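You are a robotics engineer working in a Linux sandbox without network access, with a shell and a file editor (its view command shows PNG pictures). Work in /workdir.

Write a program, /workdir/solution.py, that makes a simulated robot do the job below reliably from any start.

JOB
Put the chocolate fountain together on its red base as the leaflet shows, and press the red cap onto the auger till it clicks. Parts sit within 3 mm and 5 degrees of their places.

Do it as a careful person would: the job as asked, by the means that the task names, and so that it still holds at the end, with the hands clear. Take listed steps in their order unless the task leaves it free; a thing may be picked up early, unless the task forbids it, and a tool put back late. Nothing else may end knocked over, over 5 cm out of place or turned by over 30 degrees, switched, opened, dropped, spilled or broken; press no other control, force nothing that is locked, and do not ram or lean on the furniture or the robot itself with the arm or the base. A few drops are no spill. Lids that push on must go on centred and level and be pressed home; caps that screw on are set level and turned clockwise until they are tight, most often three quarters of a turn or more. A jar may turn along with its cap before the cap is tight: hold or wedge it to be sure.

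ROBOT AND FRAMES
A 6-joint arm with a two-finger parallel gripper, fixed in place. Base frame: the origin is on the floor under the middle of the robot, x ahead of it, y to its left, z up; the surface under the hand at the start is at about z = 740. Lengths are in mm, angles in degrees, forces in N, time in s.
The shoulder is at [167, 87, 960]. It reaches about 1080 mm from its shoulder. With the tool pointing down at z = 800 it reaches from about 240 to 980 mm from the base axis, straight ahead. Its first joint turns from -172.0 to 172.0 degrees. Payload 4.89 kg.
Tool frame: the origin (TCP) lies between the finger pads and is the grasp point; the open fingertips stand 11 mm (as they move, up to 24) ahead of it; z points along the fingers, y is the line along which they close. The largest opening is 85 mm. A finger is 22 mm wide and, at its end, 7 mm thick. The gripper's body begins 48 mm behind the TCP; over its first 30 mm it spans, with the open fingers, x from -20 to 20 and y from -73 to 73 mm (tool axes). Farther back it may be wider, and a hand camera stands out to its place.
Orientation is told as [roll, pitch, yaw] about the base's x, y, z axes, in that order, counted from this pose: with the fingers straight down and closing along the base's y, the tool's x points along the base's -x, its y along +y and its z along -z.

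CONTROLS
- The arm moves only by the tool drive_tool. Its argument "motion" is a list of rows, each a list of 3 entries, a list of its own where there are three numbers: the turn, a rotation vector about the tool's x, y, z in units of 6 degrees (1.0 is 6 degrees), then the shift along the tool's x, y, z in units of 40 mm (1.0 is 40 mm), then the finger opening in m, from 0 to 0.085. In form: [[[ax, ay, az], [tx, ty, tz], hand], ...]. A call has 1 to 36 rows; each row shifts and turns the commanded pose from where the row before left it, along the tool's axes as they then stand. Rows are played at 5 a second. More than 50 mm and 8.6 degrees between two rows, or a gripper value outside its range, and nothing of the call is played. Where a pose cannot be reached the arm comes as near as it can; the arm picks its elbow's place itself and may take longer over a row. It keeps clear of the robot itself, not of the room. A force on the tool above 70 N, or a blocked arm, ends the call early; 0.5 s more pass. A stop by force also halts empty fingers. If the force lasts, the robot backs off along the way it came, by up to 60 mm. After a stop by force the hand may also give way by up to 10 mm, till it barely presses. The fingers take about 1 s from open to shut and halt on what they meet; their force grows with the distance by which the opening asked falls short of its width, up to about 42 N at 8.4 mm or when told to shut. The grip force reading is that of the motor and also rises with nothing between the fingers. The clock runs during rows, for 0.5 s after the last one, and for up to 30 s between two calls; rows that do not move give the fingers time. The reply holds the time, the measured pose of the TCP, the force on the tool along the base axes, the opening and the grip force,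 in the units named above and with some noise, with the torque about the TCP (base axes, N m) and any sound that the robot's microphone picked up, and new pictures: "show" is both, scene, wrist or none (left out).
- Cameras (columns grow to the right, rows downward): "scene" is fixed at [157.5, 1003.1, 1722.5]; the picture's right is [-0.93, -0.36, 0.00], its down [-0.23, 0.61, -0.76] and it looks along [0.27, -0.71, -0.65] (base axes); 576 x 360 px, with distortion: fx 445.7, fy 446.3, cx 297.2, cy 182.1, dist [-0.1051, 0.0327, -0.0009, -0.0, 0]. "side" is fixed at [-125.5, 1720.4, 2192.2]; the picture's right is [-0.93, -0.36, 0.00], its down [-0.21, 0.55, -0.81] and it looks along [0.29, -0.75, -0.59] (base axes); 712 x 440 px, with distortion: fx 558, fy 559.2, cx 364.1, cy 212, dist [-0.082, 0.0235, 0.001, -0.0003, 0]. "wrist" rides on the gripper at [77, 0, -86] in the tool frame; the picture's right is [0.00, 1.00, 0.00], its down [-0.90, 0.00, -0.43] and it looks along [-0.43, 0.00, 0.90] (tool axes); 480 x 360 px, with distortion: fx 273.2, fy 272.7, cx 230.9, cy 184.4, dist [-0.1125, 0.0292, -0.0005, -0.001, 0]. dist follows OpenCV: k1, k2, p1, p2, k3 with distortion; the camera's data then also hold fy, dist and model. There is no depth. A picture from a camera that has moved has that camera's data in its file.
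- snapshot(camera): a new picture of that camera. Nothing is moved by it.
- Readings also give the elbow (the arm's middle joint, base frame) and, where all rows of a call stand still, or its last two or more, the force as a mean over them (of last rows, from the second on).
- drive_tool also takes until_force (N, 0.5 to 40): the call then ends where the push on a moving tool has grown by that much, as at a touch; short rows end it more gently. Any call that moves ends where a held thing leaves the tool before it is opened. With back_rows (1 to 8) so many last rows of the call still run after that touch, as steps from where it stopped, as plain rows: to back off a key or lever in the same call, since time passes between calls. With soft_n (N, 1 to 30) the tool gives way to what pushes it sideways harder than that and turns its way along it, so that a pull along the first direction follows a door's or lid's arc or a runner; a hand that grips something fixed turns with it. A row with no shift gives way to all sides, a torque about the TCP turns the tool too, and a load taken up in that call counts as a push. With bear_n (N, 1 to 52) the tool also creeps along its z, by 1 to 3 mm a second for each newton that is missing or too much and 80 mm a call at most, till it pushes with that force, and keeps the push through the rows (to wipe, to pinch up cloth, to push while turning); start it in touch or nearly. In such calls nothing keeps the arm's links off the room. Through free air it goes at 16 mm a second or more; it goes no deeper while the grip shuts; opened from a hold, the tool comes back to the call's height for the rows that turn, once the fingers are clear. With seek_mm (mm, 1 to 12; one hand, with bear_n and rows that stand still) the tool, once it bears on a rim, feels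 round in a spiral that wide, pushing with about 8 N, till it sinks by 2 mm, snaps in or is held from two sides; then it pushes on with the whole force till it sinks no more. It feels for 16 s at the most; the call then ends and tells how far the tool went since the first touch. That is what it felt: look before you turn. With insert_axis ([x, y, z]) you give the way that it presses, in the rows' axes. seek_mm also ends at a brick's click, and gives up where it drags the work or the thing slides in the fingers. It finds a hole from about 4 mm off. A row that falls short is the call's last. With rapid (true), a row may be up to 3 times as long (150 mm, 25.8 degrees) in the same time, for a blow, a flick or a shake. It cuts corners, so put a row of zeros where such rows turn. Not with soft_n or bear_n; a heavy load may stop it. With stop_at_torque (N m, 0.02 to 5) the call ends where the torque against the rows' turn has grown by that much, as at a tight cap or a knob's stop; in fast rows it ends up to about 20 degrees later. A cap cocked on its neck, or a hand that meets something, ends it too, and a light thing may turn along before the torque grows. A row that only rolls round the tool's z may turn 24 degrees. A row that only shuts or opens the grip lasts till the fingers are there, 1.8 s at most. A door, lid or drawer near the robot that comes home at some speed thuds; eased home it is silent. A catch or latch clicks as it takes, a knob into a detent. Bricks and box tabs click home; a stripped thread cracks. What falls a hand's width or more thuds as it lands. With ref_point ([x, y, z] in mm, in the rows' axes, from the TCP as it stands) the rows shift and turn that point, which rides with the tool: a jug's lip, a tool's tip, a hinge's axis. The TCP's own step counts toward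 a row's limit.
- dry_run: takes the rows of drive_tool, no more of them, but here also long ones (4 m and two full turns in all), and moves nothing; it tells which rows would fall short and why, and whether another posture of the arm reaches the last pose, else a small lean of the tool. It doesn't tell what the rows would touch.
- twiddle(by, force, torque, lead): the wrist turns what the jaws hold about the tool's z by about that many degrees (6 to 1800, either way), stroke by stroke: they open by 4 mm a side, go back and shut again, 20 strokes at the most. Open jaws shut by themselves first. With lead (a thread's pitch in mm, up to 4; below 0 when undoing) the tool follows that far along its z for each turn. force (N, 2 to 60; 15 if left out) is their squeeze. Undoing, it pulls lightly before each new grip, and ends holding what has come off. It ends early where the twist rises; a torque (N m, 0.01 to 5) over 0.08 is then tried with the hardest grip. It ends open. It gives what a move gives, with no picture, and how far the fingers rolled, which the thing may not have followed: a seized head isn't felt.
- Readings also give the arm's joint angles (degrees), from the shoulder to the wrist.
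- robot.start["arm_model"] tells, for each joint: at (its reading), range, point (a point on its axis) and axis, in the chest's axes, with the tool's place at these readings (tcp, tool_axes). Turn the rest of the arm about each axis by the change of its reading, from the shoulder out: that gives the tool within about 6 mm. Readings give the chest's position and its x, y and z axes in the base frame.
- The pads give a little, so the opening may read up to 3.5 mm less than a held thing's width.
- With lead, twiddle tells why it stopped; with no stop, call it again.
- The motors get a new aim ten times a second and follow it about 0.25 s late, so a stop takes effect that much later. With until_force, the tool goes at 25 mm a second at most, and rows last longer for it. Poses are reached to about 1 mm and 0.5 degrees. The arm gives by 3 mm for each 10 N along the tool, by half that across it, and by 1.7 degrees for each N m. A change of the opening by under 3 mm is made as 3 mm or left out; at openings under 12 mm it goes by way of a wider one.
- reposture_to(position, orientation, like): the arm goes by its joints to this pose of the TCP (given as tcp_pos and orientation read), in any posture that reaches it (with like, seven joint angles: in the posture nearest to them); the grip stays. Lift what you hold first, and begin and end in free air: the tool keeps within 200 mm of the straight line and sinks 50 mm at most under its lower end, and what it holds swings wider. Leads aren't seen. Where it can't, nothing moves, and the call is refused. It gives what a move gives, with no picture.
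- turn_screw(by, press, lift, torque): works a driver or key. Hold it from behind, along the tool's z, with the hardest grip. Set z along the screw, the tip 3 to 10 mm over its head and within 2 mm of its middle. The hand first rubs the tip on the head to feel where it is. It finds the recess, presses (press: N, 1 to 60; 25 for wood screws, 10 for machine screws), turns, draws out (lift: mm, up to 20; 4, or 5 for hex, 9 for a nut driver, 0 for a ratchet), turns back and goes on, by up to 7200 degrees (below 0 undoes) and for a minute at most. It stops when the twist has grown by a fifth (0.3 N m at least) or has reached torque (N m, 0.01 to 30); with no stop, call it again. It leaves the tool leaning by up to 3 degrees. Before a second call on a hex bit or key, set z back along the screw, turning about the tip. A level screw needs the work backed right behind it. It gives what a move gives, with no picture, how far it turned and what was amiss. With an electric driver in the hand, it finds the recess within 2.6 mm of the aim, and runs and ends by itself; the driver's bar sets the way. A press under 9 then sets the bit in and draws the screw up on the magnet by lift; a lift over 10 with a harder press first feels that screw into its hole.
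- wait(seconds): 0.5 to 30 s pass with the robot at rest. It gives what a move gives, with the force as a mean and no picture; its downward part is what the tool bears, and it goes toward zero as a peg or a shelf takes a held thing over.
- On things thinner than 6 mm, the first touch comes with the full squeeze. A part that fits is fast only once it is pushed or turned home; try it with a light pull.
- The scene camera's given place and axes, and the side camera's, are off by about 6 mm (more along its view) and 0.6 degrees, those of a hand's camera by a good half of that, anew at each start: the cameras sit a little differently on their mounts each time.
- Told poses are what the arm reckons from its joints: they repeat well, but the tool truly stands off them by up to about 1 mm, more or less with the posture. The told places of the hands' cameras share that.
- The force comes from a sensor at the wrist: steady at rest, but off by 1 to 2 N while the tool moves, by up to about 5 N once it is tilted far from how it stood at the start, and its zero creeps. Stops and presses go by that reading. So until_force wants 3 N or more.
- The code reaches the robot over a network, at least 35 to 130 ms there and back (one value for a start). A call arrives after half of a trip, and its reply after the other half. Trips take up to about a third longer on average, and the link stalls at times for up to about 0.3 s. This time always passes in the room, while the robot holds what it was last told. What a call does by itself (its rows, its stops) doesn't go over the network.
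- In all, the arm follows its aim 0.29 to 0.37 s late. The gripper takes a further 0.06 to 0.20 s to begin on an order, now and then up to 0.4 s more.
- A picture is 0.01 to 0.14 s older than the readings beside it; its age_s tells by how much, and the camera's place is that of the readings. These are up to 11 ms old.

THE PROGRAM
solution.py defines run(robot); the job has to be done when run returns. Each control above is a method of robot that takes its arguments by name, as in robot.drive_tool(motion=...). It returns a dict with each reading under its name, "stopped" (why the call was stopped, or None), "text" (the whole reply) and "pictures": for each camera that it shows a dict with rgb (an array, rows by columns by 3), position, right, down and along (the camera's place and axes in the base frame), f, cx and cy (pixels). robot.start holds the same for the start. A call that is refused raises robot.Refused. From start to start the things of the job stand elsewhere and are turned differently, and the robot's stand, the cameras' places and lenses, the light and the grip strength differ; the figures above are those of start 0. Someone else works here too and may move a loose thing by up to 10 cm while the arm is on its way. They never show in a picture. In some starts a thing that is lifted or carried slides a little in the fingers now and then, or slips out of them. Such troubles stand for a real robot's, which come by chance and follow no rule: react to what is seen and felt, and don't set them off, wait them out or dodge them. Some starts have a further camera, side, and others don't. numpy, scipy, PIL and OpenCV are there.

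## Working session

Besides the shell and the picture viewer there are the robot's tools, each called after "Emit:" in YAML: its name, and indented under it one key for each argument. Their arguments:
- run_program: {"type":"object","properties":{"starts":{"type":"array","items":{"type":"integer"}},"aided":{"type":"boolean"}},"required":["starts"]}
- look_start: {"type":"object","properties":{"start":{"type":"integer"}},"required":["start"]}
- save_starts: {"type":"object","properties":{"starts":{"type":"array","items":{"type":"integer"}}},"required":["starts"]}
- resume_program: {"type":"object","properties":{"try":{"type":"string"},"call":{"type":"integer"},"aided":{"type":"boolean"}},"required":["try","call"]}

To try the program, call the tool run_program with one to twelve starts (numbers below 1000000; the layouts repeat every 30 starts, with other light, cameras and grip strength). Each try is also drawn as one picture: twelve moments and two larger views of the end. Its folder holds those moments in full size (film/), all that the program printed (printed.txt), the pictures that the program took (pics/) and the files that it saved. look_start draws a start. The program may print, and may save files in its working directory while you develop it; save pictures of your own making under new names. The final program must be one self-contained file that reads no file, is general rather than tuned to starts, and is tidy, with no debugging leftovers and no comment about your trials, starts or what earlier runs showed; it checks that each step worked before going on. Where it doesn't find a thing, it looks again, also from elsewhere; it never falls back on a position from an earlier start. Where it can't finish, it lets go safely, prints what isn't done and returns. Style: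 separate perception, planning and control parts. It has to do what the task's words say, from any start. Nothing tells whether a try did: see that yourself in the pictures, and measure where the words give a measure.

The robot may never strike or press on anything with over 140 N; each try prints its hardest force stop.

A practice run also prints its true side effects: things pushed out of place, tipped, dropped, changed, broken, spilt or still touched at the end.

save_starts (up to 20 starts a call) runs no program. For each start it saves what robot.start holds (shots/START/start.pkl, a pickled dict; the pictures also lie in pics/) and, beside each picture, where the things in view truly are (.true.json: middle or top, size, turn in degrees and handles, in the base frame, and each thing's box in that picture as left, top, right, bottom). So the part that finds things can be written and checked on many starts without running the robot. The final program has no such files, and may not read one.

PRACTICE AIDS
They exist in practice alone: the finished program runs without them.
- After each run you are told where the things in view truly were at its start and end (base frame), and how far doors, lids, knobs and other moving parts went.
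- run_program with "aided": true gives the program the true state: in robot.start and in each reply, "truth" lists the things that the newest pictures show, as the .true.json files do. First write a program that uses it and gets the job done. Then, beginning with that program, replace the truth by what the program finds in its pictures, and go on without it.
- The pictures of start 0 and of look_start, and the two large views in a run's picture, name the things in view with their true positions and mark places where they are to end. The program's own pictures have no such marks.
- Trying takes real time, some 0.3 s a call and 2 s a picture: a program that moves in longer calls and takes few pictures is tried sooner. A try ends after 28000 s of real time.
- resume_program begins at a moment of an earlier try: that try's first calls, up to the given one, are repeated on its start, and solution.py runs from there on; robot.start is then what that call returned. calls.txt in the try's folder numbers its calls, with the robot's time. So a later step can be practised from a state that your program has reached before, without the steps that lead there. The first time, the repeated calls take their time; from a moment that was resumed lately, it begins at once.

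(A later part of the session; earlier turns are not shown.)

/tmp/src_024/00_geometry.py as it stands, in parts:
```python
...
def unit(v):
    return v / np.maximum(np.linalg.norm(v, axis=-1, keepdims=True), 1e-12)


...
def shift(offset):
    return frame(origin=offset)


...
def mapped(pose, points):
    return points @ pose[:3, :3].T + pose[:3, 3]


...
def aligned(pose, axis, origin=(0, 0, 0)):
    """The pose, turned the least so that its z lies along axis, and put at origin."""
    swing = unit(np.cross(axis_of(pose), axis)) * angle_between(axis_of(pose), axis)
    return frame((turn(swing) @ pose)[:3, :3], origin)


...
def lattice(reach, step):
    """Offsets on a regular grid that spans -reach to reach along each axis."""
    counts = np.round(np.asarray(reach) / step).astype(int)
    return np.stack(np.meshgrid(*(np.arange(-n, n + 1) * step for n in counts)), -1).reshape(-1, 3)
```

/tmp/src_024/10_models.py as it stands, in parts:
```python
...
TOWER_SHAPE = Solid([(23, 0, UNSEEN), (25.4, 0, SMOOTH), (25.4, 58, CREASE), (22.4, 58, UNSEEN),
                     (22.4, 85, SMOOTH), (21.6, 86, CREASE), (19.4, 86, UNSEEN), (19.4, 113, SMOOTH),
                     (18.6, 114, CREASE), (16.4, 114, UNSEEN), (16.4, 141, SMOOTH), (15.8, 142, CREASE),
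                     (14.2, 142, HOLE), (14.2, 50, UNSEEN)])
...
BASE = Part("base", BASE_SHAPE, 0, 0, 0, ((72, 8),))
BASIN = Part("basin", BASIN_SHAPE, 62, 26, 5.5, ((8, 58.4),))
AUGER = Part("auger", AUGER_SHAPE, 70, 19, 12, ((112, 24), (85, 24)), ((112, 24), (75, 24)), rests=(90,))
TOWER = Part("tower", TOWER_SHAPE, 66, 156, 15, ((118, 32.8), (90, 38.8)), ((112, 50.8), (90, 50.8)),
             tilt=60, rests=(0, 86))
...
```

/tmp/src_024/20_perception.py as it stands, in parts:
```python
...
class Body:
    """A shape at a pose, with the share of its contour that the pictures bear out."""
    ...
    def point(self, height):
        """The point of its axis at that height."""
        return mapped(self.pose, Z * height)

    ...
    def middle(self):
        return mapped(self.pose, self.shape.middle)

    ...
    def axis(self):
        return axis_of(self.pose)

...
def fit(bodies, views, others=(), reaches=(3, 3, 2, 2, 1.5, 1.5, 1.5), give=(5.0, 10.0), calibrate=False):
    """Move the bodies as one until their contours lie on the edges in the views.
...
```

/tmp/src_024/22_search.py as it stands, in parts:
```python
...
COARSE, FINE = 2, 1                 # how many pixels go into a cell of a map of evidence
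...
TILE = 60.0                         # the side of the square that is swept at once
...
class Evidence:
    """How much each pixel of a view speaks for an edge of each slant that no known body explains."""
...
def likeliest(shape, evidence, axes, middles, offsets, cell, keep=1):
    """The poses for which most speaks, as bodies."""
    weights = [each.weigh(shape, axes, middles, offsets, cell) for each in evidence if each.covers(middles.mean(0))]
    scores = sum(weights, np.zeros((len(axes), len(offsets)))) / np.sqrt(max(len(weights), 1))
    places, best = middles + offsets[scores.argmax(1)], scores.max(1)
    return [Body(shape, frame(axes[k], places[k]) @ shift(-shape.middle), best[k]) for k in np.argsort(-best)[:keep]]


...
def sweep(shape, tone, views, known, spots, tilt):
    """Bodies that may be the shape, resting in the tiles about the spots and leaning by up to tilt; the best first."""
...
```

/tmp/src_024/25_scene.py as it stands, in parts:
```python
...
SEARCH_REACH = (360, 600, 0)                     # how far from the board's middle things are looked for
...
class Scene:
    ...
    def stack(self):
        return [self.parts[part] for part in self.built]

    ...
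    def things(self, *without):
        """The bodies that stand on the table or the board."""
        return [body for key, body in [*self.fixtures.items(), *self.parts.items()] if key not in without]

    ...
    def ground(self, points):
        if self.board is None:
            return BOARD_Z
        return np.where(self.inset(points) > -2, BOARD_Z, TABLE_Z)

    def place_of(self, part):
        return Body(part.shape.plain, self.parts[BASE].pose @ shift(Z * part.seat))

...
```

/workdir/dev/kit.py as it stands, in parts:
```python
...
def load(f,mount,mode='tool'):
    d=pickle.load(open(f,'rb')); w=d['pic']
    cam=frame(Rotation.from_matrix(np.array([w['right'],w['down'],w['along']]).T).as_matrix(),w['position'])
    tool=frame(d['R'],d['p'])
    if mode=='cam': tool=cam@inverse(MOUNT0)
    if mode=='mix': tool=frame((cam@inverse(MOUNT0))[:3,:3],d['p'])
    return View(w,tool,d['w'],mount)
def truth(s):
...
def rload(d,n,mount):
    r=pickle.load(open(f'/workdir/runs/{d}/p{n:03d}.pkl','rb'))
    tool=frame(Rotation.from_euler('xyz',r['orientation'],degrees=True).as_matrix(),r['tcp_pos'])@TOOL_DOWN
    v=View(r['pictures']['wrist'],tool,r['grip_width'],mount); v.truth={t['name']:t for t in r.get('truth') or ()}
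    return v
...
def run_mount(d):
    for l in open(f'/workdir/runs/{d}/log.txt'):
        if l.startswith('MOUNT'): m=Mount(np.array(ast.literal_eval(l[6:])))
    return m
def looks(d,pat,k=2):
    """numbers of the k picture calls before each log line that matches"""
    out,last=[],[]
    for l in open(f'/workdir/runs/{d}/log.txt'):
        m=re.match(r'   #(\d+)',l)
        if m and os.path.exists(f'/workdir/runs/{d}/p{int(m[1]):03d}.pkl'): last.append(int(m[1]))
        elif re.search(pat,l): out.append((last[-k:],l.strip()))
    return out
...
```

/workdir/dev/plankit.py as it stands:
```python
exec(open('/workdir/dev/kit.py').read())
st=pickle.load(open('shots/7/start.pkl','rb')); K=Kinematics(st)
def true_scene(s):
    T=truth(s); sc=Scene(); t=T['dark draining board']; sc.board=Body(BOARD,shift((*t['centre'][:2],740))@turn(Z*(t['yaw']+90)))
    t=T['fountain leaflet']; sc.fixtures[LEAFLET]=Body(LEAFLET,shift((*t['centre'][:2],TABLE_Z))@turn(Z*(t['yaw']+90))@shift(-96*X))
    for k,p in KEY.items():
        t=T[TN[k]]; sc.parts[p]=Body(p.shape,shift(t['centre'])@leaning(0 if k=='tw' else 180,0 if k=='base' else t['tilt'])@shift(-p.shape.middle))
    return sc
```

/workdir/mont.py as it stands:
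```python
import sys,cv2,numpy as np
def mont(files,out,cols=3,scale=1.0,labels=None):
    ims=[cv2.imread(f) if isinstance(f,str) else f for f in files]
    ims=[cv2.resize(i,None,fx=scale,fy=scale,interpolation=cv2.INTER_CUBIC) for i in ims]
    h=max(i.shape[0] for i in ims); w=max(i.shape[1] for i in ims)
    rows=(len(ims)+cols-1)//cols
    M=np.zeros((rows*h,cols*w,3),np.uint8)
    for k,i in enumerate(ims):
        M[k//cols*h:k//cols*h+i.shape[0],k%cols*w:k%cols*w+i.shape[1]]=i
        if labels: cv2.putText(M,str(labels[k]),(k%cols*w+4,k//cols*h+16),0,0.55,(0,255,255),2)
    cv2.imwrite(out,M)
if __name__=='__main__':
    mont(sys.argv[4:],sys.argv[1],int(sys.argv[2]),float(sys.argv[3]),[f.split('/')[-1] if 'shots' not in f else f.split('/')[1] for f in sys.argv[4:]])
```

Emit:
run_program:
  starts: [480,481,482,454,455,456,457,458,463,498]
  aided: true

```text
start 480: the program ran to its end; ended at 723 s after 192 calls; force stops 0; side effects: none; picture: runs/025_start480/film.png
truly, at the start (base frame, mm): fountain base middle [510.0, 83.0, 793.0], turned 91.0 degrees; fountain basin middle [502.0, 381.0, 767.0], turned 37.0 degrees; auger middle [704.0, 183.0, 825.0], turned -92.0 degrees; fountain tower middle [668.0, 241.0, 820.0], turned -96.0 degrees; large tier middle [554.0, -309.0, 764.0], turned -13.0 degrees; middle tier middle [539.0, -74.0, 764.0], turned 101.0 degrees; small tier middle [737.0, -321.0, 760.0], turned -131.0 degrees; fountain crown middle [735.0, 80.0, 760.0], turned 97.0 degrees; auger cap middle [729.0, -89.0, 760.0], turned -10.0 degrees
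truly, at the end (base frame, mm): fountain base middle [510.0, 83.0, 793.0], turned 91.0 degrees; fountain basin middle [509.0, 83.0, 829.0], turned 1.0 degrees; auger middle [510.0, 83.0, 895.0], turned -54.0 degrees; fountain tower middle [509.0, 83.0, 886.0], turned -120.0 degrees; large tier middle [509.0, 83.0, 872.0], turned 39.0 degrees; middle tier middle [508.0, 82.0, 900.0], turned 136.0 degrees; small tier middle [509.0, 83.0, 927.0], turned -89.0 degrees; fountain crown middle [510.0, 83.0, 960.0], turned 107.0 degrees; auger cap middle [510.0, 83.0, 974.0], turned -145.0 degrees
The fountain is put together, and its cap has clicked home.

start 481: the program ran to its end; ended at 979 s after 273 calls; force stops 0; side effects: none; picture: runs/025_start481/film.png
truly, at the start (base frame, mm): fountain base middle [633.0, 59.0, 793.0], turned -40.0 degrees; fountain basin middle [744.0, 407.0, 767.0], turned -48.0 degrees; auger middle [849.0, 171.0, 825.0], turned -92.0 degrees; fountain tower middle [850.0, 33.0, 820.0], turned 22.0 degrees; large tier middle [624.0, -314.0, 761.0], turned -80.0 degrees; middle tier middle [653.0, -152.0, 764.0], turned -7.0 degrees; small tier middle [893.0, -241.0, 762.0], turned -102.0 degrees; fountain crown middle [801.0, -167.0, 760.0], turned 176.0 degrees; auger cap middle [891.0, 180.0, 760.0], turned 147.0 degrees; dark draining board middle [750.0, 49.0, 754.0], turned -92.0 degrees
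truly, at the end (base frame, mm): fountain base middle [633.0, 59.0, 793.0], turned -40.0 degrees; fountain basin middle [634.0, 59.0, 829.0], turned -79.0 degrees; auger middle [633.0, 60.0, 895.0], turned -86.0 degrees; fountain tower middle [633.0, 59.0, 886.0], turned -74.0 degrees; large tier middle [633.0, 59.0, 872.0], turned -14.0 degrees; middle tier middle [633.0, 59.0, 900.0], turned 21.0 degrees; small tier middle [633.0, 60.0, 927.0], turned -89.0 degrees; fountain crown middle [633.0, 59.0, 960.0], turned -73.0 degrees; auger cap middle [633.0, 60.0, 974.0], turned 170.0 degrees
The fountain is put together, and its cap has clicked home.

start 482: the program ran to its end; ended at 584 s after 166 calls; force stops 0; side effects: none; picture: runs/025_start482/film.png
truly, at the start (base frame, mm): fountain base middle [681.0, 62.0, 793.0], turned -91.0 degrees; fountain basin middle [664.0, 349.0, 767.0], turned -118.0 degrees; auger middle [802.0, 135.0, 825.0], turned -92.0 degrees; fountain tower middle [813.0, 53.0, 820.0], turned -69.0 degrees; large tier middle [627.0, -314.0, 764.0], turned 39.0 degrees; middle tier middle [579.0, -129.0, 764.0], turned 63.0 degrees; small tier middle [836.0, -305.0, 763.0], turned 106.0 degrees; fountain crown middle [759.0, -127.0, 760.0], turned 85.0 degrees; auger cap middle [893.0, -128.0, 751.0], turned 156.0 degrees; dark draining board middle [702.0, 14.0, 754.0], turned -92.0 degrees
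truly, at the end (base frame, mm): fountain base middle [681.0, 62.0, 793.0], turned -91.0 degrees; fountain basin middle [681.0, 63.0, 829.0], turned -159.0 degrees; auger middle [681.0, 62.0, 895.0], turned -115.0 degrees; fountain tower middle [680.0, 63.0, 886.0], turned -52.0 degrees; large tier middle [680.0, 62.0, 872.0], turned 69.0 degrees; middle tier middle [680.0, 63.0, 900.0], turned 96.0 degrees; small tier middle [680.0, 63.0, 927.0], turned 124.0 degrees; fountain crown middle [680.0, 63.0, 960.0], turned 97.0 degrees; auger cap middle [681.0, 62.0, 974.0], turned 176.0 degrees
The fountain is put together, and its cap has clicked home.

start 454: the program ran to its end; ended at 965 s after 259 calls; force stops 0; side effects: none; picture: runs/025_start454/film.png
truly, at the start (base frame, mm): fountain base middle [570.0, 131.0, 793.0], turned 78.0 degrees; fountain basin middle [592.0, 495.0, 767.0], turned -174.0 degrees; auger middle [742.0, 294.0, 825.0], turned -89.0 degrees; fountain tower middle [846.0, 226.0, 808.0], turned 14.0 degrees; large tier middle [551.0, -198.0, 762.0], turned -142.0 degrees; middle tier middle [571.0, -21.0, 764.0], turned -11.0 degrees; small tier middle [737.0, -158.0, 764.0], turned 47.0 degrees; fountain crown middle [756.0, -44.0, 760.0], turned -150.0 degrees; auger cap middle [745.0, 152.0, 760.0], turned 164.0 degrees; dark draining board middle [650.0, 166.0, 754.0], turned -89.0 degrees
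truly, at the end (base frame, mm): fountain base middle [570.0, 131.0, 793.0], turned 78.0 degrees; fountain basin middle [570.0, 132.0, 829.0], turned 149.0 degrees; auger middle [570.0, 131.0, 895.0], turned -106.0 degrees; fountain tower middle [570.0, 131.0, 886.0], turned 16.0 degrees; large tier middle [570.0, 131.0, 872.0], turned -16.0 degrees; middle tier middle [569.0, 131.0, 900.0], turned 48.0 degrees; small tier middle [570.0, 131.0, 927.0], turned 71.0 degrees; fountain crown middle [570.0, 131.0, 960.0], turned -178.0 degrees; auger cap middle [570.0, 131.0, 974.0], turned -64.0 degrees
The fountain is put together, and its cap has clicked home.

start 455: the program ran to its end; ended at 766 s after 199 calls; force stops 0; side effects: none; picture: runs/025_start455/film.png
truly, at the start (base frame, mm): fountain base middle [713.0, 273.0, 793.0], turned -33.0 degrees; fountain basin middle [624.0, 486.0, 767.0], turned 86.0 degrees; auger middle [839.0, 340.0, 825.0], turned -91.0 degrees; fountain tower middle [840.0, 420.0, 820.0], turned -91.0 degrees; large tier middle [683.0, -175.0, 763.0], turned -56.0 degrees; middle tier middle [689.0, 101.0, 764.0], turned 103.0 degrees; small tier middle [641.0, -22.0, 764.0], turned 118.0 degrees; fountain crown middle [862.0, 188.0, 760.0], turned -51.0 degrees; auger cap middle [851.0, 272.0, 760.0], turned -127.0 degrees
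truly, at the end (base frame, mm): fountain base middle [713.0, 273.0, 793.0], turned -33.0 degrees; fountain basin middle [713.0, 273.0, 829.0], turned 61.0 degrees; auger middle [713.0, 273.0, 895.0], turned -136.0 degrees; fountain tower middle [713.0, 273.0, 886.0], turned -94.0 degrees; large tier middle [713.0, 272.0, 872.0], turned -3.0 degrees; middle tier middle [714.0, 273.0, 900.0], turned 53.0 degrees; small tier middle [713.0, 272.0, 927.0], turned 146.0 degrees; fountain crown middle [713.0, 273.0, 960.0], turned -59.0 degrees; auger cap middle [713.0, 273.0, 974.0], turned 71.0 degrees
The fountain is put together, and its cap has clicked home.

start 456: the program ran to its end; ended at 852 s after 230 calls; force stops 0; side effects: none; picture: runs/025_start456/film.png
truly, at the start (base frame, mm): fountain base middle [596.0, 296.0, 793.0], turned 136.0 degrees; fountain basin middle [649.0, 542.0, 767.0], turned -59.0 degrees; auger middle [792.0, 313.0, 825.0], turned -88.0 degrees; fountain tower middle [782.0, 384.0, 820.0], turned -34.0 degrees; large tier middle [593.0, -160.0, 763.0], turned 11.0 degrees; middle tier middle [616.0, 12.0, 764.0], turned -53.0 degrees; small tier middle [769.0, -155.0, 764.0], turned -68.0 degrees; fountain crown middle [792.0, 209.0, 760.0], turned 1.0 degrees; auger cap middle [752.0, -5.0, 760.0], turned 134.0 degrees; dark draining board middle [701.0, 185.0, 754.0], turned -88.0 degrees
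truly, at the end (base frame, mm): fountain base middle [596.0, 296.0, 793.0], turned 136.0 degrees; fountain basin middle [596.0, 296.0, 829.0], turned -81.0 degrees; auger middle [596.0, 296.0, 895.0], turned -140.0 degrees; fountain tower middle [597.0, 295.0, 886.0], turned -36.0 degrees; large tier middle [598.0, 296.0, 872.0], turned 40.0 degrees; middle tier middle [597.0, 296.0, 900.0], turned -25.0 degrees; small tier middle [597.0, 296.0, 927.0], turned -172.0 degrees; fountain crown middle [598.0, 295.0, 960.0], turned 5.0 degrees; auger cap middle [596.0, 296.0, 974.0], turned 7.0 degrees
The fountain is put together, and its cap has clicked home.

start 457: the program ran to its end; ended at 843 s after 229 calls; force stops 0; side effects: none; picture: runs/025_start457/film.png
truly, at the start (base frame, mm): fountain base middle [659.0, 33.0, 793.0], turned -92.0 degrees; fountain basin middle [627.0, 256.0, 767.0], turned -170.0 degrees; auger middle [803.0, 154.0, 825.0], turned -92.0 degrees; fountain tower middle [806.0, 234.0, 820.0], turned -92.0 degrees; large tier middle [649.0, -316.0, 764.0], turned -103.0 degrees; middle tier middle [561.0, -122.0, 764.0], turned -22.0 degrees; small tier middle [775.0, -271.0, 764.0], turned -92.0 degrees; fountain crown middle [748.0, -172.0, 760.0], turned 94.0 degrees; auger cap middle [788.0, -4.0, 760.0], turned -149.0 degrees; dark draining board middle [704.0, 32.0, 754.0], turned -92.0 degrees
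truly, at the end (base frame, mm): fountain base middle [659.0, 33.0, 793.0], turned -92.0 degrees; fountain basin middle [659.0, 34.0, 829.0], turned 167.0 degrees; auger middle [660.0, 33.0, 895.0], turned -88.0 degrees; fountain tower middle [659.0, 33.0, 886.0], turned -120.0 degrees; large tier middle [659.0, 33.0, 872.0], turned -46.0 degrees; middle tier middle [660.0, 34.0, 900.0], turned 14.0 degrees; small tier middle [660.0, 34.0, 927.0], turned -62.0 degrees; fountain crown middle [659.0, 34.0, 960.0], turned 150.0 degrees; auger cap middle [660.0, 33.0, 974.0], turned -41.0 degrees
The fountain is put together, and its cap has clicked home.

start 458: the program ran to its end; ended at 1089 s after 250 calls; force stops 0; side effects: none; picture: runs/025_start458/film.png
truly, at the start (base frame, mm): fountain base middle [553.0, 44.0, 793.0], turned -72.0 degrees; fountain basin middle [561.0, 305.0, 767.0], turned 177.0 degrees; auger middle [755.0, 160.0, 825.0], turned -91.0 degrees; fountain tower middle [707.0, 242.0, 820.0], turned 179.0 degrees; large tier middle [532.0, -326.0, 761.0], turned 95.0 degrees; middle tier middle [631.0, -116.0, 764.0], turned -168.0 degrees; small tier middle [687.0, -266.0, 764.0], turned 104.0 degrees; fountain crown middle [751.0, -136.0, 760.0], turned -110.0 degrees; auger cap middle [673.0, 125.0, 760.0], turned 175.0 degrees
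truly, at the end (base frame, mm): fountain base middle [552.0, 44.0, 793.0], turned -72.0 degrees; fountain basin middle [553.0, 44.0, 829.0], turned 148.0 degrees; auger middle [315.0, 123.0, 752.0], turned 130.0 degrees; fountain tower middle [569.0, 254.0, 820.0], turned -133.0 degrees; large tier middle [532.0, -326.0, 761.0], turned 95.0 degrees; middle tier middle [631.0, -116.0, 764.0], turned -168.0 degrees; small tier middle [686.0, -266.0, 764.0], turned 104.0 degrees; fountain crown middle [750.0, -136.0, 760.0], turned -110.0 degrees; auger cap middle [670.0, 126.0, 760.0], turned 176.0 degrees; dark draining board middle [658.0, 36.0, 754.0], turned -91.0 degrees; fountain leaflet middle [923.0, 43.0, 873.0], turned -91.0 degrees
Not done: gave up putting on the tower, as the tower does not go on. Not in place: tower, large tier, middle tier, small tier, crown, cap. The cap is not pressed home.

start 463: the program ran to its end; ended at 898 s after 238 calls; force stops 0; side effects: none; picture: runs/025_start463/film.png
truly, at the start (base frame, mm): fountain base middle [657.0, 108.0, 793.0], turned -95.0 degrees; fountain basin middle [689.0, 336.0, 767.0], turned 151.0 degrees; auger middle [846.0, 145.0, 825.0], turned -88.0 degrees; fountain tower middle [875.0, 48.0, 820.0], turned -13.0 degrees; large tier middle [647.0, -314.0, 764.0], turned 74.0 degrees; middle tier middle [657.0, -138.0, 764.0], turned 107.0 degrees; small tier middle [851.0, -369.0, 763.0], turned 16.0 degrees; fountain crown middle [881.0, -199.0, 760.0], turned 7.0 degrees; auger cap middle [790.0, -134.0, 760.0], turned -159.0 degrees
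truly, at the end (base frame, mm): fountain base middle [657.0, 108.0, 793.0], turned -95.0 degrees; fountain basin middle [658.0, 109.0, 829.0], turned 127.0 degrees; auger middle [658.0, 109.0, 895.0], turned -89.0 degrees; fountain tower middle [659.0, 109.0, 886.0], turned -39.0 degrees; large tier middle [659.0, 109.0, 872.0], turned 177.0 degrees; middle tier middle [658.0, 109.0, 900.0], turned 123.0 degrees; small tier middle [658.0, 109.0, 927.0], turned 49.0 degrees; fountain crown middle [658.0, 108.0, 960.0], turned 35.0 degrees; auger cap middle [658.0, 109.0, 974.0], turned -25.0 degrees
The fountain is put together, and its cap has clicked home.

start 498: the program ran to its end; ended at 560 s after 154 calls; force stops 0; side effects: none; picture: runs/025_start498/film.png
truly, at the start (base frame, mm): fountain base middle [779.0, 218.0, 793.0], turned 71.0 degrees; fountain basin middle [723.0, 460.0, 767.0], turned 72.0 degrees; auger middle [902.0, 243.0, 825.0], turned -90.0 degrees; fountain tower middle [902.0, 323.0, 820.0], turned -90.0 degrees; large tier middle [697.0, -231.0, 763.0], turned 70.0 degrees; middle tier middle [747.0, -33.0, 764.0], turned 14.0 degrees; small tier middle [934.0, -261.0, 761.0], turned -15.0 degrees; fountain crown middle [943.0, -25.0, 760.0], turned -18.0 degrees; auger cap middle [865.0, 107.0, 760.0], turned 81.0 degrees; dark draining board middle [806.0, 119.0, 754.0], turned -90.0 degrees
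truly, at the end (base frame, mm): fountain base middle [779.0, 218.0, 793.0], turned 71.0 degrees; fountain basin middle [778.0, 218.0, 829.0], turned -17.0 degrees; auger middle [779.0, 218.0, 895.0], turned -89.0 degrees; fountain tower middle [778.0, 218.0, 886.0], turned -99.0 degrees; large tier middle [778.0, 218.0, 872.0], turned 108.0 degrees; middle tier middle [778.0, 218.0, 900.0], turned 22.0 degrees; small tier middle [779.0, 218.0, 927.0], turned 12.0 degrees; fountain crown middle [779.0, 218.0, 960.0], turned -13.0 degrees; auger cap middle [779.0, 218.0, 974.0], turned 172.0 degrees
The fountain is put together, and its cap has clicked home.
```

```bash
cd /workdir; n=$(grep -n SLIP runs/025_start458/log.txt | head -1| cut -d: -f1); sed -n "$n,\$p" runs/025_start458/log.txt | grep -vE "confirm (large|middle|small|crown|cap)|slid|^load|w 8[45]" | cut -c1-135 | head -90
```

```text
SLIP tower 60
   #46 167.8 3  [589.9, 90.7, 1124.0] [-0.2, -0.4, -6.6] F [0.4, 0.2, 0.2] w 58.0  {'heard': 'thud, thud'}
   #47 169.9 3  [589.9, 90.7, 1124.0] [-0.2, -0.4, -6.6] F [0.4, 0.2, 0.3] w 0.0  
SETBACK provoked 
   #48 171.2 3  [589.9, 90.7, 1124.0] [-0.2, -0.4, -6.6] F [0.4, 0.4, 0.3] w 0.0  
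DROPPED at [ 590.17   90.42 1053.73]
  stack 0.47 [ 0.34 -0.15 -0.01]
search tower []
  confirm auger 0.06 [ 0.23  0.28 -0.34]
search auger []
  stack 0.49 [ 0.2  -0.16  0.12]
SETBACK the tower is not to be found 
  stack 0.5 [ 0.09 -0.02 -0.01]
search tower []
  confirm auger 0.06 [ 0.09  0.29 -0.57]
search auger []
  stack 0.45 [-0.11 -0.11  0.1 ]
SETBACK the tower is not to be found 
  stack 0.49 [ 0.1   0.16 -0.08]
search tower []
  confirm auger 0.06 [-0.09 -0.25  0.54]
search auger []
  stack 0.47 [ 0.28  0.12 -0.41]
SETBACK the tower is not to be found 
  stack 0.5 [-0.04  0.07  0.19]
search tower []
  confirm auger 0.06 [ 0.5  -0.03 -0.15]
search auger []
  stack 0.46 [-0.18  0.07  0.34]
SETBACK the tower is not to be found 
  stack 0.5 [ 0.1  -0.01 -0.03]
search tower []
  confirm auger 0.07 [ 0.34  0.25 -0.7 ]
search auger []
  stack 0.44 [ 0.17  0.05 -0.22]
SETBACK the tower is not to be found 
  stack 0.48 [-0.15 -0.13  0.05]
search tower []
  confirm auger 0.06 [0.13 0.14 0.48]
search auger []
  stack 0.49 [ 0.02 -0.2  -0.02]
SETBACK the tower is not to be found 
  stack 0.5 [-0.07  0.05  0.07]
search tower []
  confirm auger 0.06 [ 0.25 -0.08  0.29]
search auger []
  stack 0.5 [ 0.08  0.06 -0.07]
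SETBACK the tower is not to be found 
  stack 0.5 [-0.16  0.06  0.35]
search tower [(0.41, array([579.,  17., 863.]), 89)]
  confirm auger 0.06 [ 0.11 -0.22  0.31]
search auger []
  stack 0.55 [-0.08 -0.02  0.2 ]
inspect tower [579.31  16.92 862.12] [-0.35 -0.94  0.03] [0.47 0.57] moved [ 0.08  0.16 -0.46]
misfit tower [ 36.87 -23.71  88.23]
   #208 935.3 18  [534.6, -100.0, 866.9] [-2.6, 88.1, -113.4] F [1.2, -1.7, 2.3] w 47.2  
pre-grasp 0.63 [-0.06  0.03  0.05] slant [ 0.  0. -1.] 2.67
   #209 939.0 14 {'until_force': 5.0} [553.5, -49.7, 865.0] [-2.7, 88.1, -113.5] F [0.8, -2.4, 2.1] w 47.2  
   #210 941.0 3  [553.5, -49.8, 865.0] [-2.8, 88.1, -113.6] F [0.4, -2.6, 2.4] w 32.8  
   #211 942.5 4  [553.5, -49.5, 904.7] [-2.3, 87.9, -113.1] F [0.6, -1.6, 0.3] w 32.8  
   #212 950.7 31  [552.8, 44.5, 1125.3] [0.2, -0.5, -5.4] F [0.3, -0.4, -0.5] w 32.8  
  stack 0.59 [ 0.21 -0.19  0.02]
hover 1.19 [-4.03 -0.31  1.9 ] [-0.1  12.36  0.  ]
   #213 953.5 6  [557.0, 43.7, 1123.7] [0.1, 11.9, -5.4] F [0.6, -0.5, -0.4] w 32.8  
hover 1.22 [ 0.1  -0.   -0.49] [ 0.  0. -0.]
   #214 955.1 1  [557.0, 43.7, 1123.7] [0.1, 11.9, -5.4] F [0.7, -0.6, -0.7] w 32.8  
   #215 963.0 36 {'until_force': 5.0} [556.3, 44.0, 980.6] [0.1, 11.9, -5.4] F [1.0, -0.4, -0.3] w 32.8  
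   #216 964.2 8 {'until_force': 5.0} [556.3, 44.2, 978.1] [0.2, 11.9, -5.4] F [0.8, -0.9, -0.5] w 32.8 stopped in row 3: the force on t
gap 22.06 True
   #217 965.4 9 {'until_force': 10.0} [556.4, 44.5, 977.8] [0.1, 11.9, -5.4] F [0.9, -0.5, 0.3] w 32.8 stopped in row 3: the force on t
gap 21.76 True
   #218 966.8 3  [556.5, 44.5, 978.0] [0.1, 11.9, -5.4] F [0.7, -0.8, 0.4] w 32.8  
   #219 984.8 4 {'bear_n': 9, 'seek_mm': 4, 'insert_axis': [-0.2064327401933988, -0.003471699078962648, 0.9784546341459852]} [553.4, 41
   #220 986.0 2  [551.8, 39.6, 976.5] [0.0, 11.8, -4.4] F [0.8, -0.8, -1.0] w 32.8  
   #221 987.1 7 {'until_force': 5.0} [552.0, 39.6, 976.4] [0.0, 11.6, -4.4] F [1.4, 0.1, 0.1] w 32.5 stopped in row 3: the force on the
gap 19.59 True
   #222 990.8 15  [557.8, 43.4, 1124.6] [0.2, 12.3, -5.3] F [0.8, -0.6, -0.8] w 32.5  
   #223 992.9 6  [556.9, 43.9, 1124.6] [0.2, 12.2, -5.2] F [0.7, -0.6, -1.0] w 32.5  
  stack 0.53 [-1.66 -0.74 -0.01]
hover 1.22 [ 1.34 -0.89  1.32] [ 0. -0.  0.]
   #224 994.6 1  [554.5, 43.0, 1124.8] [0.2, 12.2, -5.2] F [1.2, -0.4, -0.7] w 32.5  
   #225 1002.5 36 {'until_force': 5.0} [554.2, 43.1, 984.1] [0.2, 12.2, -5.2] F [0.6, -0.4, -0.5] w 32.5  
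   #226 1004.0 9 {'until_force': 5.0} [554.5, 43.2, 975.2] [0.2, 12.2, -5.3] F [1.1, -0.9, -1.0] w 32.5 stopped in row 5: the force on 
gap 19.41 True
   #227 1005.2 8 {'until_force': 10.0} [554.7, 43.4, 974.8] [0.2, 12.0, -5.3] F [1.8, -0.7, 0.1] w 32.5 stopped in row 3: the force on 
gap 19.01 True
   #228 1006.6 3  [554.6, 43.4, 974.9] [0.2, 12.1, -5.2] F [1.7, -0.6, 0.1] w 32.5  
   #229 1024.5 4 {'bear_n': 9, 'seek_mm': 4, 'insert_axis': [-0.20870666214208042, -0.0017155734479231688, 0.9779767819254501]} [548.5,
   #230 1025.7 2  [547.4, 46.2, 975.8] [0.0, 13.2, -2.5] F [0.9, -0.7, -1.0] w 32.5  
   #231 1026.8 8 {'until_force': 5.0} [547.4, 46.0, 974.6] [0.1, 13.0, -2.5] F [1.0, 0.1, -0.2] w 32.5 stopped in row 3: the force on t
```

```bash
cd /workdir; grep -HE "SETBACK|SLIP|LAY OUT" runs/025_*/log.txt | grep -v provoked | grep -v start458 | sed 's#runs/025_start##; s#/log.txt##' | cut -c1-90
```

```text
454:SLIP large tier 22
454:SLIP crown 14
454:SETBACK the crown is not where it was 
454:SETBACK the crown is not where it was 
454:SETBACK the crown does not go on 
454:LAY OUT [ 655.76 -133.51  772.93] [0.18 0.88 0.44]
454:SETBACK the crown is not where it was 
455:SLIP middle tier 45
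455:SETBACK the middle tier is not to be found 
455:SETBACK the cap has moved 
455:SLIP cap 22
456:SETBACK the basin did not come up 
456:SETBACK the small tier did not come up 
456:SLIP small tier 16
456:LAY OUT [625.74  63.52 787.73] [-0.08  0.75  0.66]
456:SETBACK the arm was stopped on its way 
456:SLIP cap 70
457:SETBACK the basin has moved 
457:SLIP auger 15
457:SETBACK the large tier did not come up 
457:SLIP crown 65
457:LAY OUT [ 678.98 -167.74  772.84] [ 0.87 -0.22  0.44]
457:SETBACK the crown is not where it was 
457:SETBACK the fingers did not close on the cap 
463:SETBACK the arm was stopped on its way 
463:LAY OUT [665.73 313.18 779.21] [0.9  0.42 0.07]
463:SETBACK the tower did not come up 
463:SLIP large tier 70
463:SETBACK the fingers did not close on the large tier 
463:LAY OUT [ 726.29 -285.1   794.44] [0.2  0.51 0.84]
463:SLIP cap 7
480:SLIP auger 45
480:SETBACK the arm was stopped on its way 
480:SETBACK the auger is not where it was 
480:SLIP cap 12
481:SLIP tower 25
481:SETBACK the tower can't be put on as it is held 
481:SETBACK the tower is not where it was 
481:SETBACK the fountain is not where it was 
481:SETBACK the crown did not come up 
481:SLIP crown 35
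481:SETBACK the arm was stopped on its way 
481:SETBACK the arm was stopped on its way 
482:SLIP basin 35
482:SLIP cap 40
498:SLIP basin 75
498:SLIP middle tier 15
```

```bash
cd /workdir; python - <<'EOF'
exec(open('/workdir/dev/kit.py').read())
d='025_start458'; m=run_mount(d)
L=looks(d,'search tower',30)
print([l[0][-3:] for l in L])
ns=[n for n in L[2][0] if n>L[1][0][-1]+2]
print(ns)
V=[rload(d,n,m) for n in ns]
print({k:(t['centre'],t.get('tilt')) for v in V for k,t in v.truth.items() if k in('auger','fountain tower','fountain basin')})
mont([v.rgb[:,:,::-1] for v in [V[0],V[1],V[3],V[-3],V[-2],V[-1]]],'v/a.png',3,1)
EOF
```

```text
[[11, 12, 13], [54, 55, 56], [75, 76, 77], [96, 97, 98], [117, 118, 119], [138, 139, 140], [159, 160, 161], [180, 181, 182], [201, 202, 203]]
[59, 60, 61, 62, 63, 64, 65, 66, 67, 68, 69, 70, 71, 72, 73, 74, 75, 76, 77]
{'fountain basin': ([554.0, 44.0, 829.0], 0), 'auger': ([315.0, 123.0, 752.0], 90), 'fountain tower': ([579.0, 17.0, 862.0], 89)}
```

View /workdir/v/a.png

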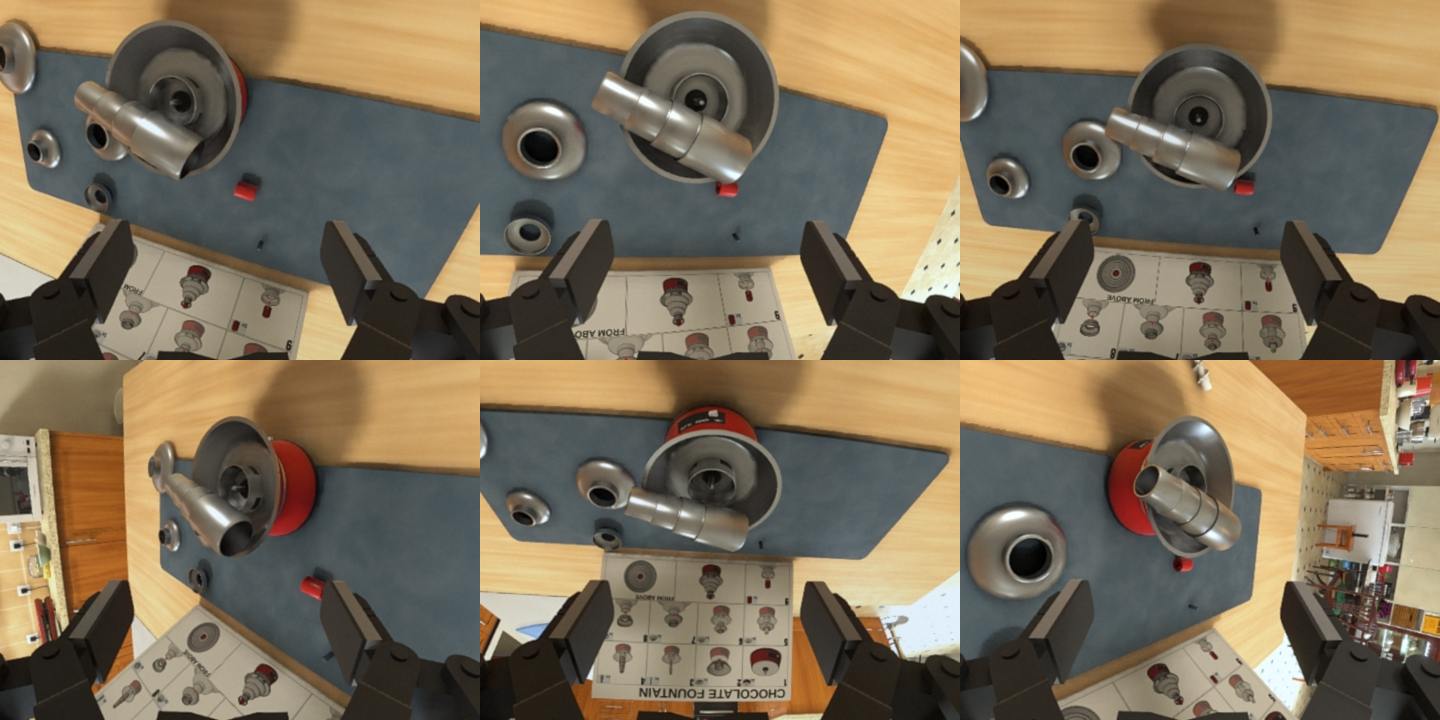

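```bash
cd /workdir; cat > /tmp/t1.py <<'EOF'
exec(open('/workdir/dev/plankit.py').read())
def log(*a): print(*a)
d='025_start458'; m=run_mount(d)
for ns in (range(49,57),range(59,78)):
    V=[rload(d,n,m) for n in ns]
    sc=true_scene(458); sc.built=[BASE,BASIN,AUGER]
    for p in sc.built[1:]: sc.parts[p]=sc.place_of(p)
    del sc.parts[TOWER]
    known=sc.things(TOWER)
    t=Body(TOWER_SHAPE,aligned(np.eye(4),unit(np.array([-0.35,-0.94,0.03])),(579.3,16.9,862.1))@shift(-TOWER_SHAPE.middle))
    f=fit([t],V,known)[0]; print('true fit',f.support,f.middle)
    ev=[Evidence(v,'colour',known) for v in V]
    for cell in (COARSE,FINE): print(' true ev',likeliest(TOWER_SHAPE,ev,f.pose[None,:3,:3],f.middle[None],lattice((1,1,1),1.0),cell)[0].support)
    foot=sc.stack[0].point(62); levels=np.concatenate([foot+Z*r+lattice((TILE,TILE,0),TILE) for r in np.arange(9,sc.stack_top-foot[2],15)])
    spots=mapped(sc.board.pose,lattice(SEARCH_REACH,TILE)); spots[:,2]=sc.ground(spots)
    for S in (levels,np.concatenate([spots,levels])):
        t0=time.time()
        print([(round(float(b.support),2),b.middle.round().tolist(),b.axis.round(1).tolist()) for b in sweep(TOWER_SHAPE,'colour',V,known,S,180)[:3]],time.time()-t0)
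EOF
python /tmp/t1.py
```

```text
true fit 0.44063577220992034 [579.35  16.96 862.56]
 true ev 0.44397001587945095
 true ev 0.28227453226358534
[(0.4, [579.0, 17.0, 863.0], [-0.4, -0.9, 0.0]), (0.13, [549.0, 99.0, 895.0], [0.3, -0.3, -0.9]), (0.11, [518.0, 51.0, 899.0], [-0.1, 0.1, -1.0])] 8.829801321029663
[(0.22, [874.0, 70.0, 818.0], [-0.5, 0.0, -0.9]), (0.19, [871.0, 167.0, 817.0], [-0.5, -0.1, -0.8]), (0.09, [944.0, 107.0, 802.0], [0.7, 0.2, -0.7])] 22.31003212928772
true fit 0.43356625236156665 [579.17  16.73 862.69]
 true ev 0.6320969973826688
 true ev 0.41005542862575856
[(0.43, [579.0, 17.0, 863.0], [-0.4, -0.9, 0.0]), (0.11, [600.0, 94.0, 1009.0], [1.0, 0.2, 0.1]), (0.1, [588.0, 94.0, 1010.0], [0.9, 0.3, 0.1])] 20.13910222053528
[(0.43, [579.0, 17.0, 863.0], [-0.4, -0.9, 0.0]), (0.16, [869.0, 167.0, 816.0], [-0.5, -0.1, -0.9]), (0.16, [879.0, 67.0, 814.0], [-0.5, 0.0, -0.9])] 48.88945651054382
```

```bash
cd /workdir; grep -A70 "#212 " runs/025_start458/log.txt | grep -E "slid|^load|SETB|hover" | cut -c1-100 | head -24; cat > /tmp/t2.py <<'EOF'
exec(open('/workdir/dev/kit.py').read())
d='025_start458'; m=run_mount(d)
for n in (212,213,218,223,228):
    r=pickle.load(open(f'/workdir/runs/{d}/p{n:03d}.pkl','rb'))
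    print(n,r['tcp_pos'],r['orientation'],[(t['centre'],t['tilt']) for t in r['truth'] if t['name']=='fountain tower'])
mont([rload(d,n,m).rgb[:,:,::-1] for n in (212,213,218)],'v/a.png',3,1)
EOF
python /tmp/t2.py
```

```text
  slid/swung 0.23 0.49
load [-10.97   0.19  -2.75] 12.36
hover 1.19 [-4.03 -0.31  1.9 ] [-0.1  12.36  0.  ]
  slid/swung 0.56 0.59
  slid 0.56
load [-0.1   0.    0.49] 0.0
hover 1.22 [ 0.1  -0.   -0.49] [ 0.  0. -0.]
  slid/swung 0.41 0.54
  slid 0.41
load [-1.42  0.    0.48] 0.0
  slid/swung 0.41 0.61
  slid 0.41
load [ 0.21  0.   -0.98] 0.0
hover 1.22 [ 1.34 -0.89  1.32] [ 0. -0.  0.]
  slid/swung 0.37 0.57
load [ 6.78  0.01 -1.9 ] 5.56
  slid/swung 0.31 0.56
load [-6.85 -0.02 -3.26] 7.91
hover 1.22 [-2.03  0.05  2.1 ] [0.02 7.91 0.02]
  slid/swung 0.55 0.54
  slid 0.55
load [ 0.48  0.   -0.16] 0.0
hover 1.33 [-0.48  0.    0.16] [ 0.  0. -0.]
  slid/swung 0.33 0.43
212 [552.8, 44.5, 1125.3] [0.2, -0.5, -5.4] [([561.0, 44.0, 1054.0], 8)]
213 [557.0, 43.7, 1123.7] [0.1, 11.9, -5.4] [([550.0, 45.0, 1053.0], 4)]
218 [556.5, 44.5, 978.0] [0.1, 11.9, -5.4] [([548.0, 45.0, 908.0], 6)]
223 [556.9, 43.9, 1124.6] [0.2, 12.2, -5.2] [([550.0, 45.0, 1056.0], 5)]
228 [554.6, 43.4, 974.9] [0.2, 12.1, -5.2] [([547.0, 45.0, 907.0], 6)]
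```

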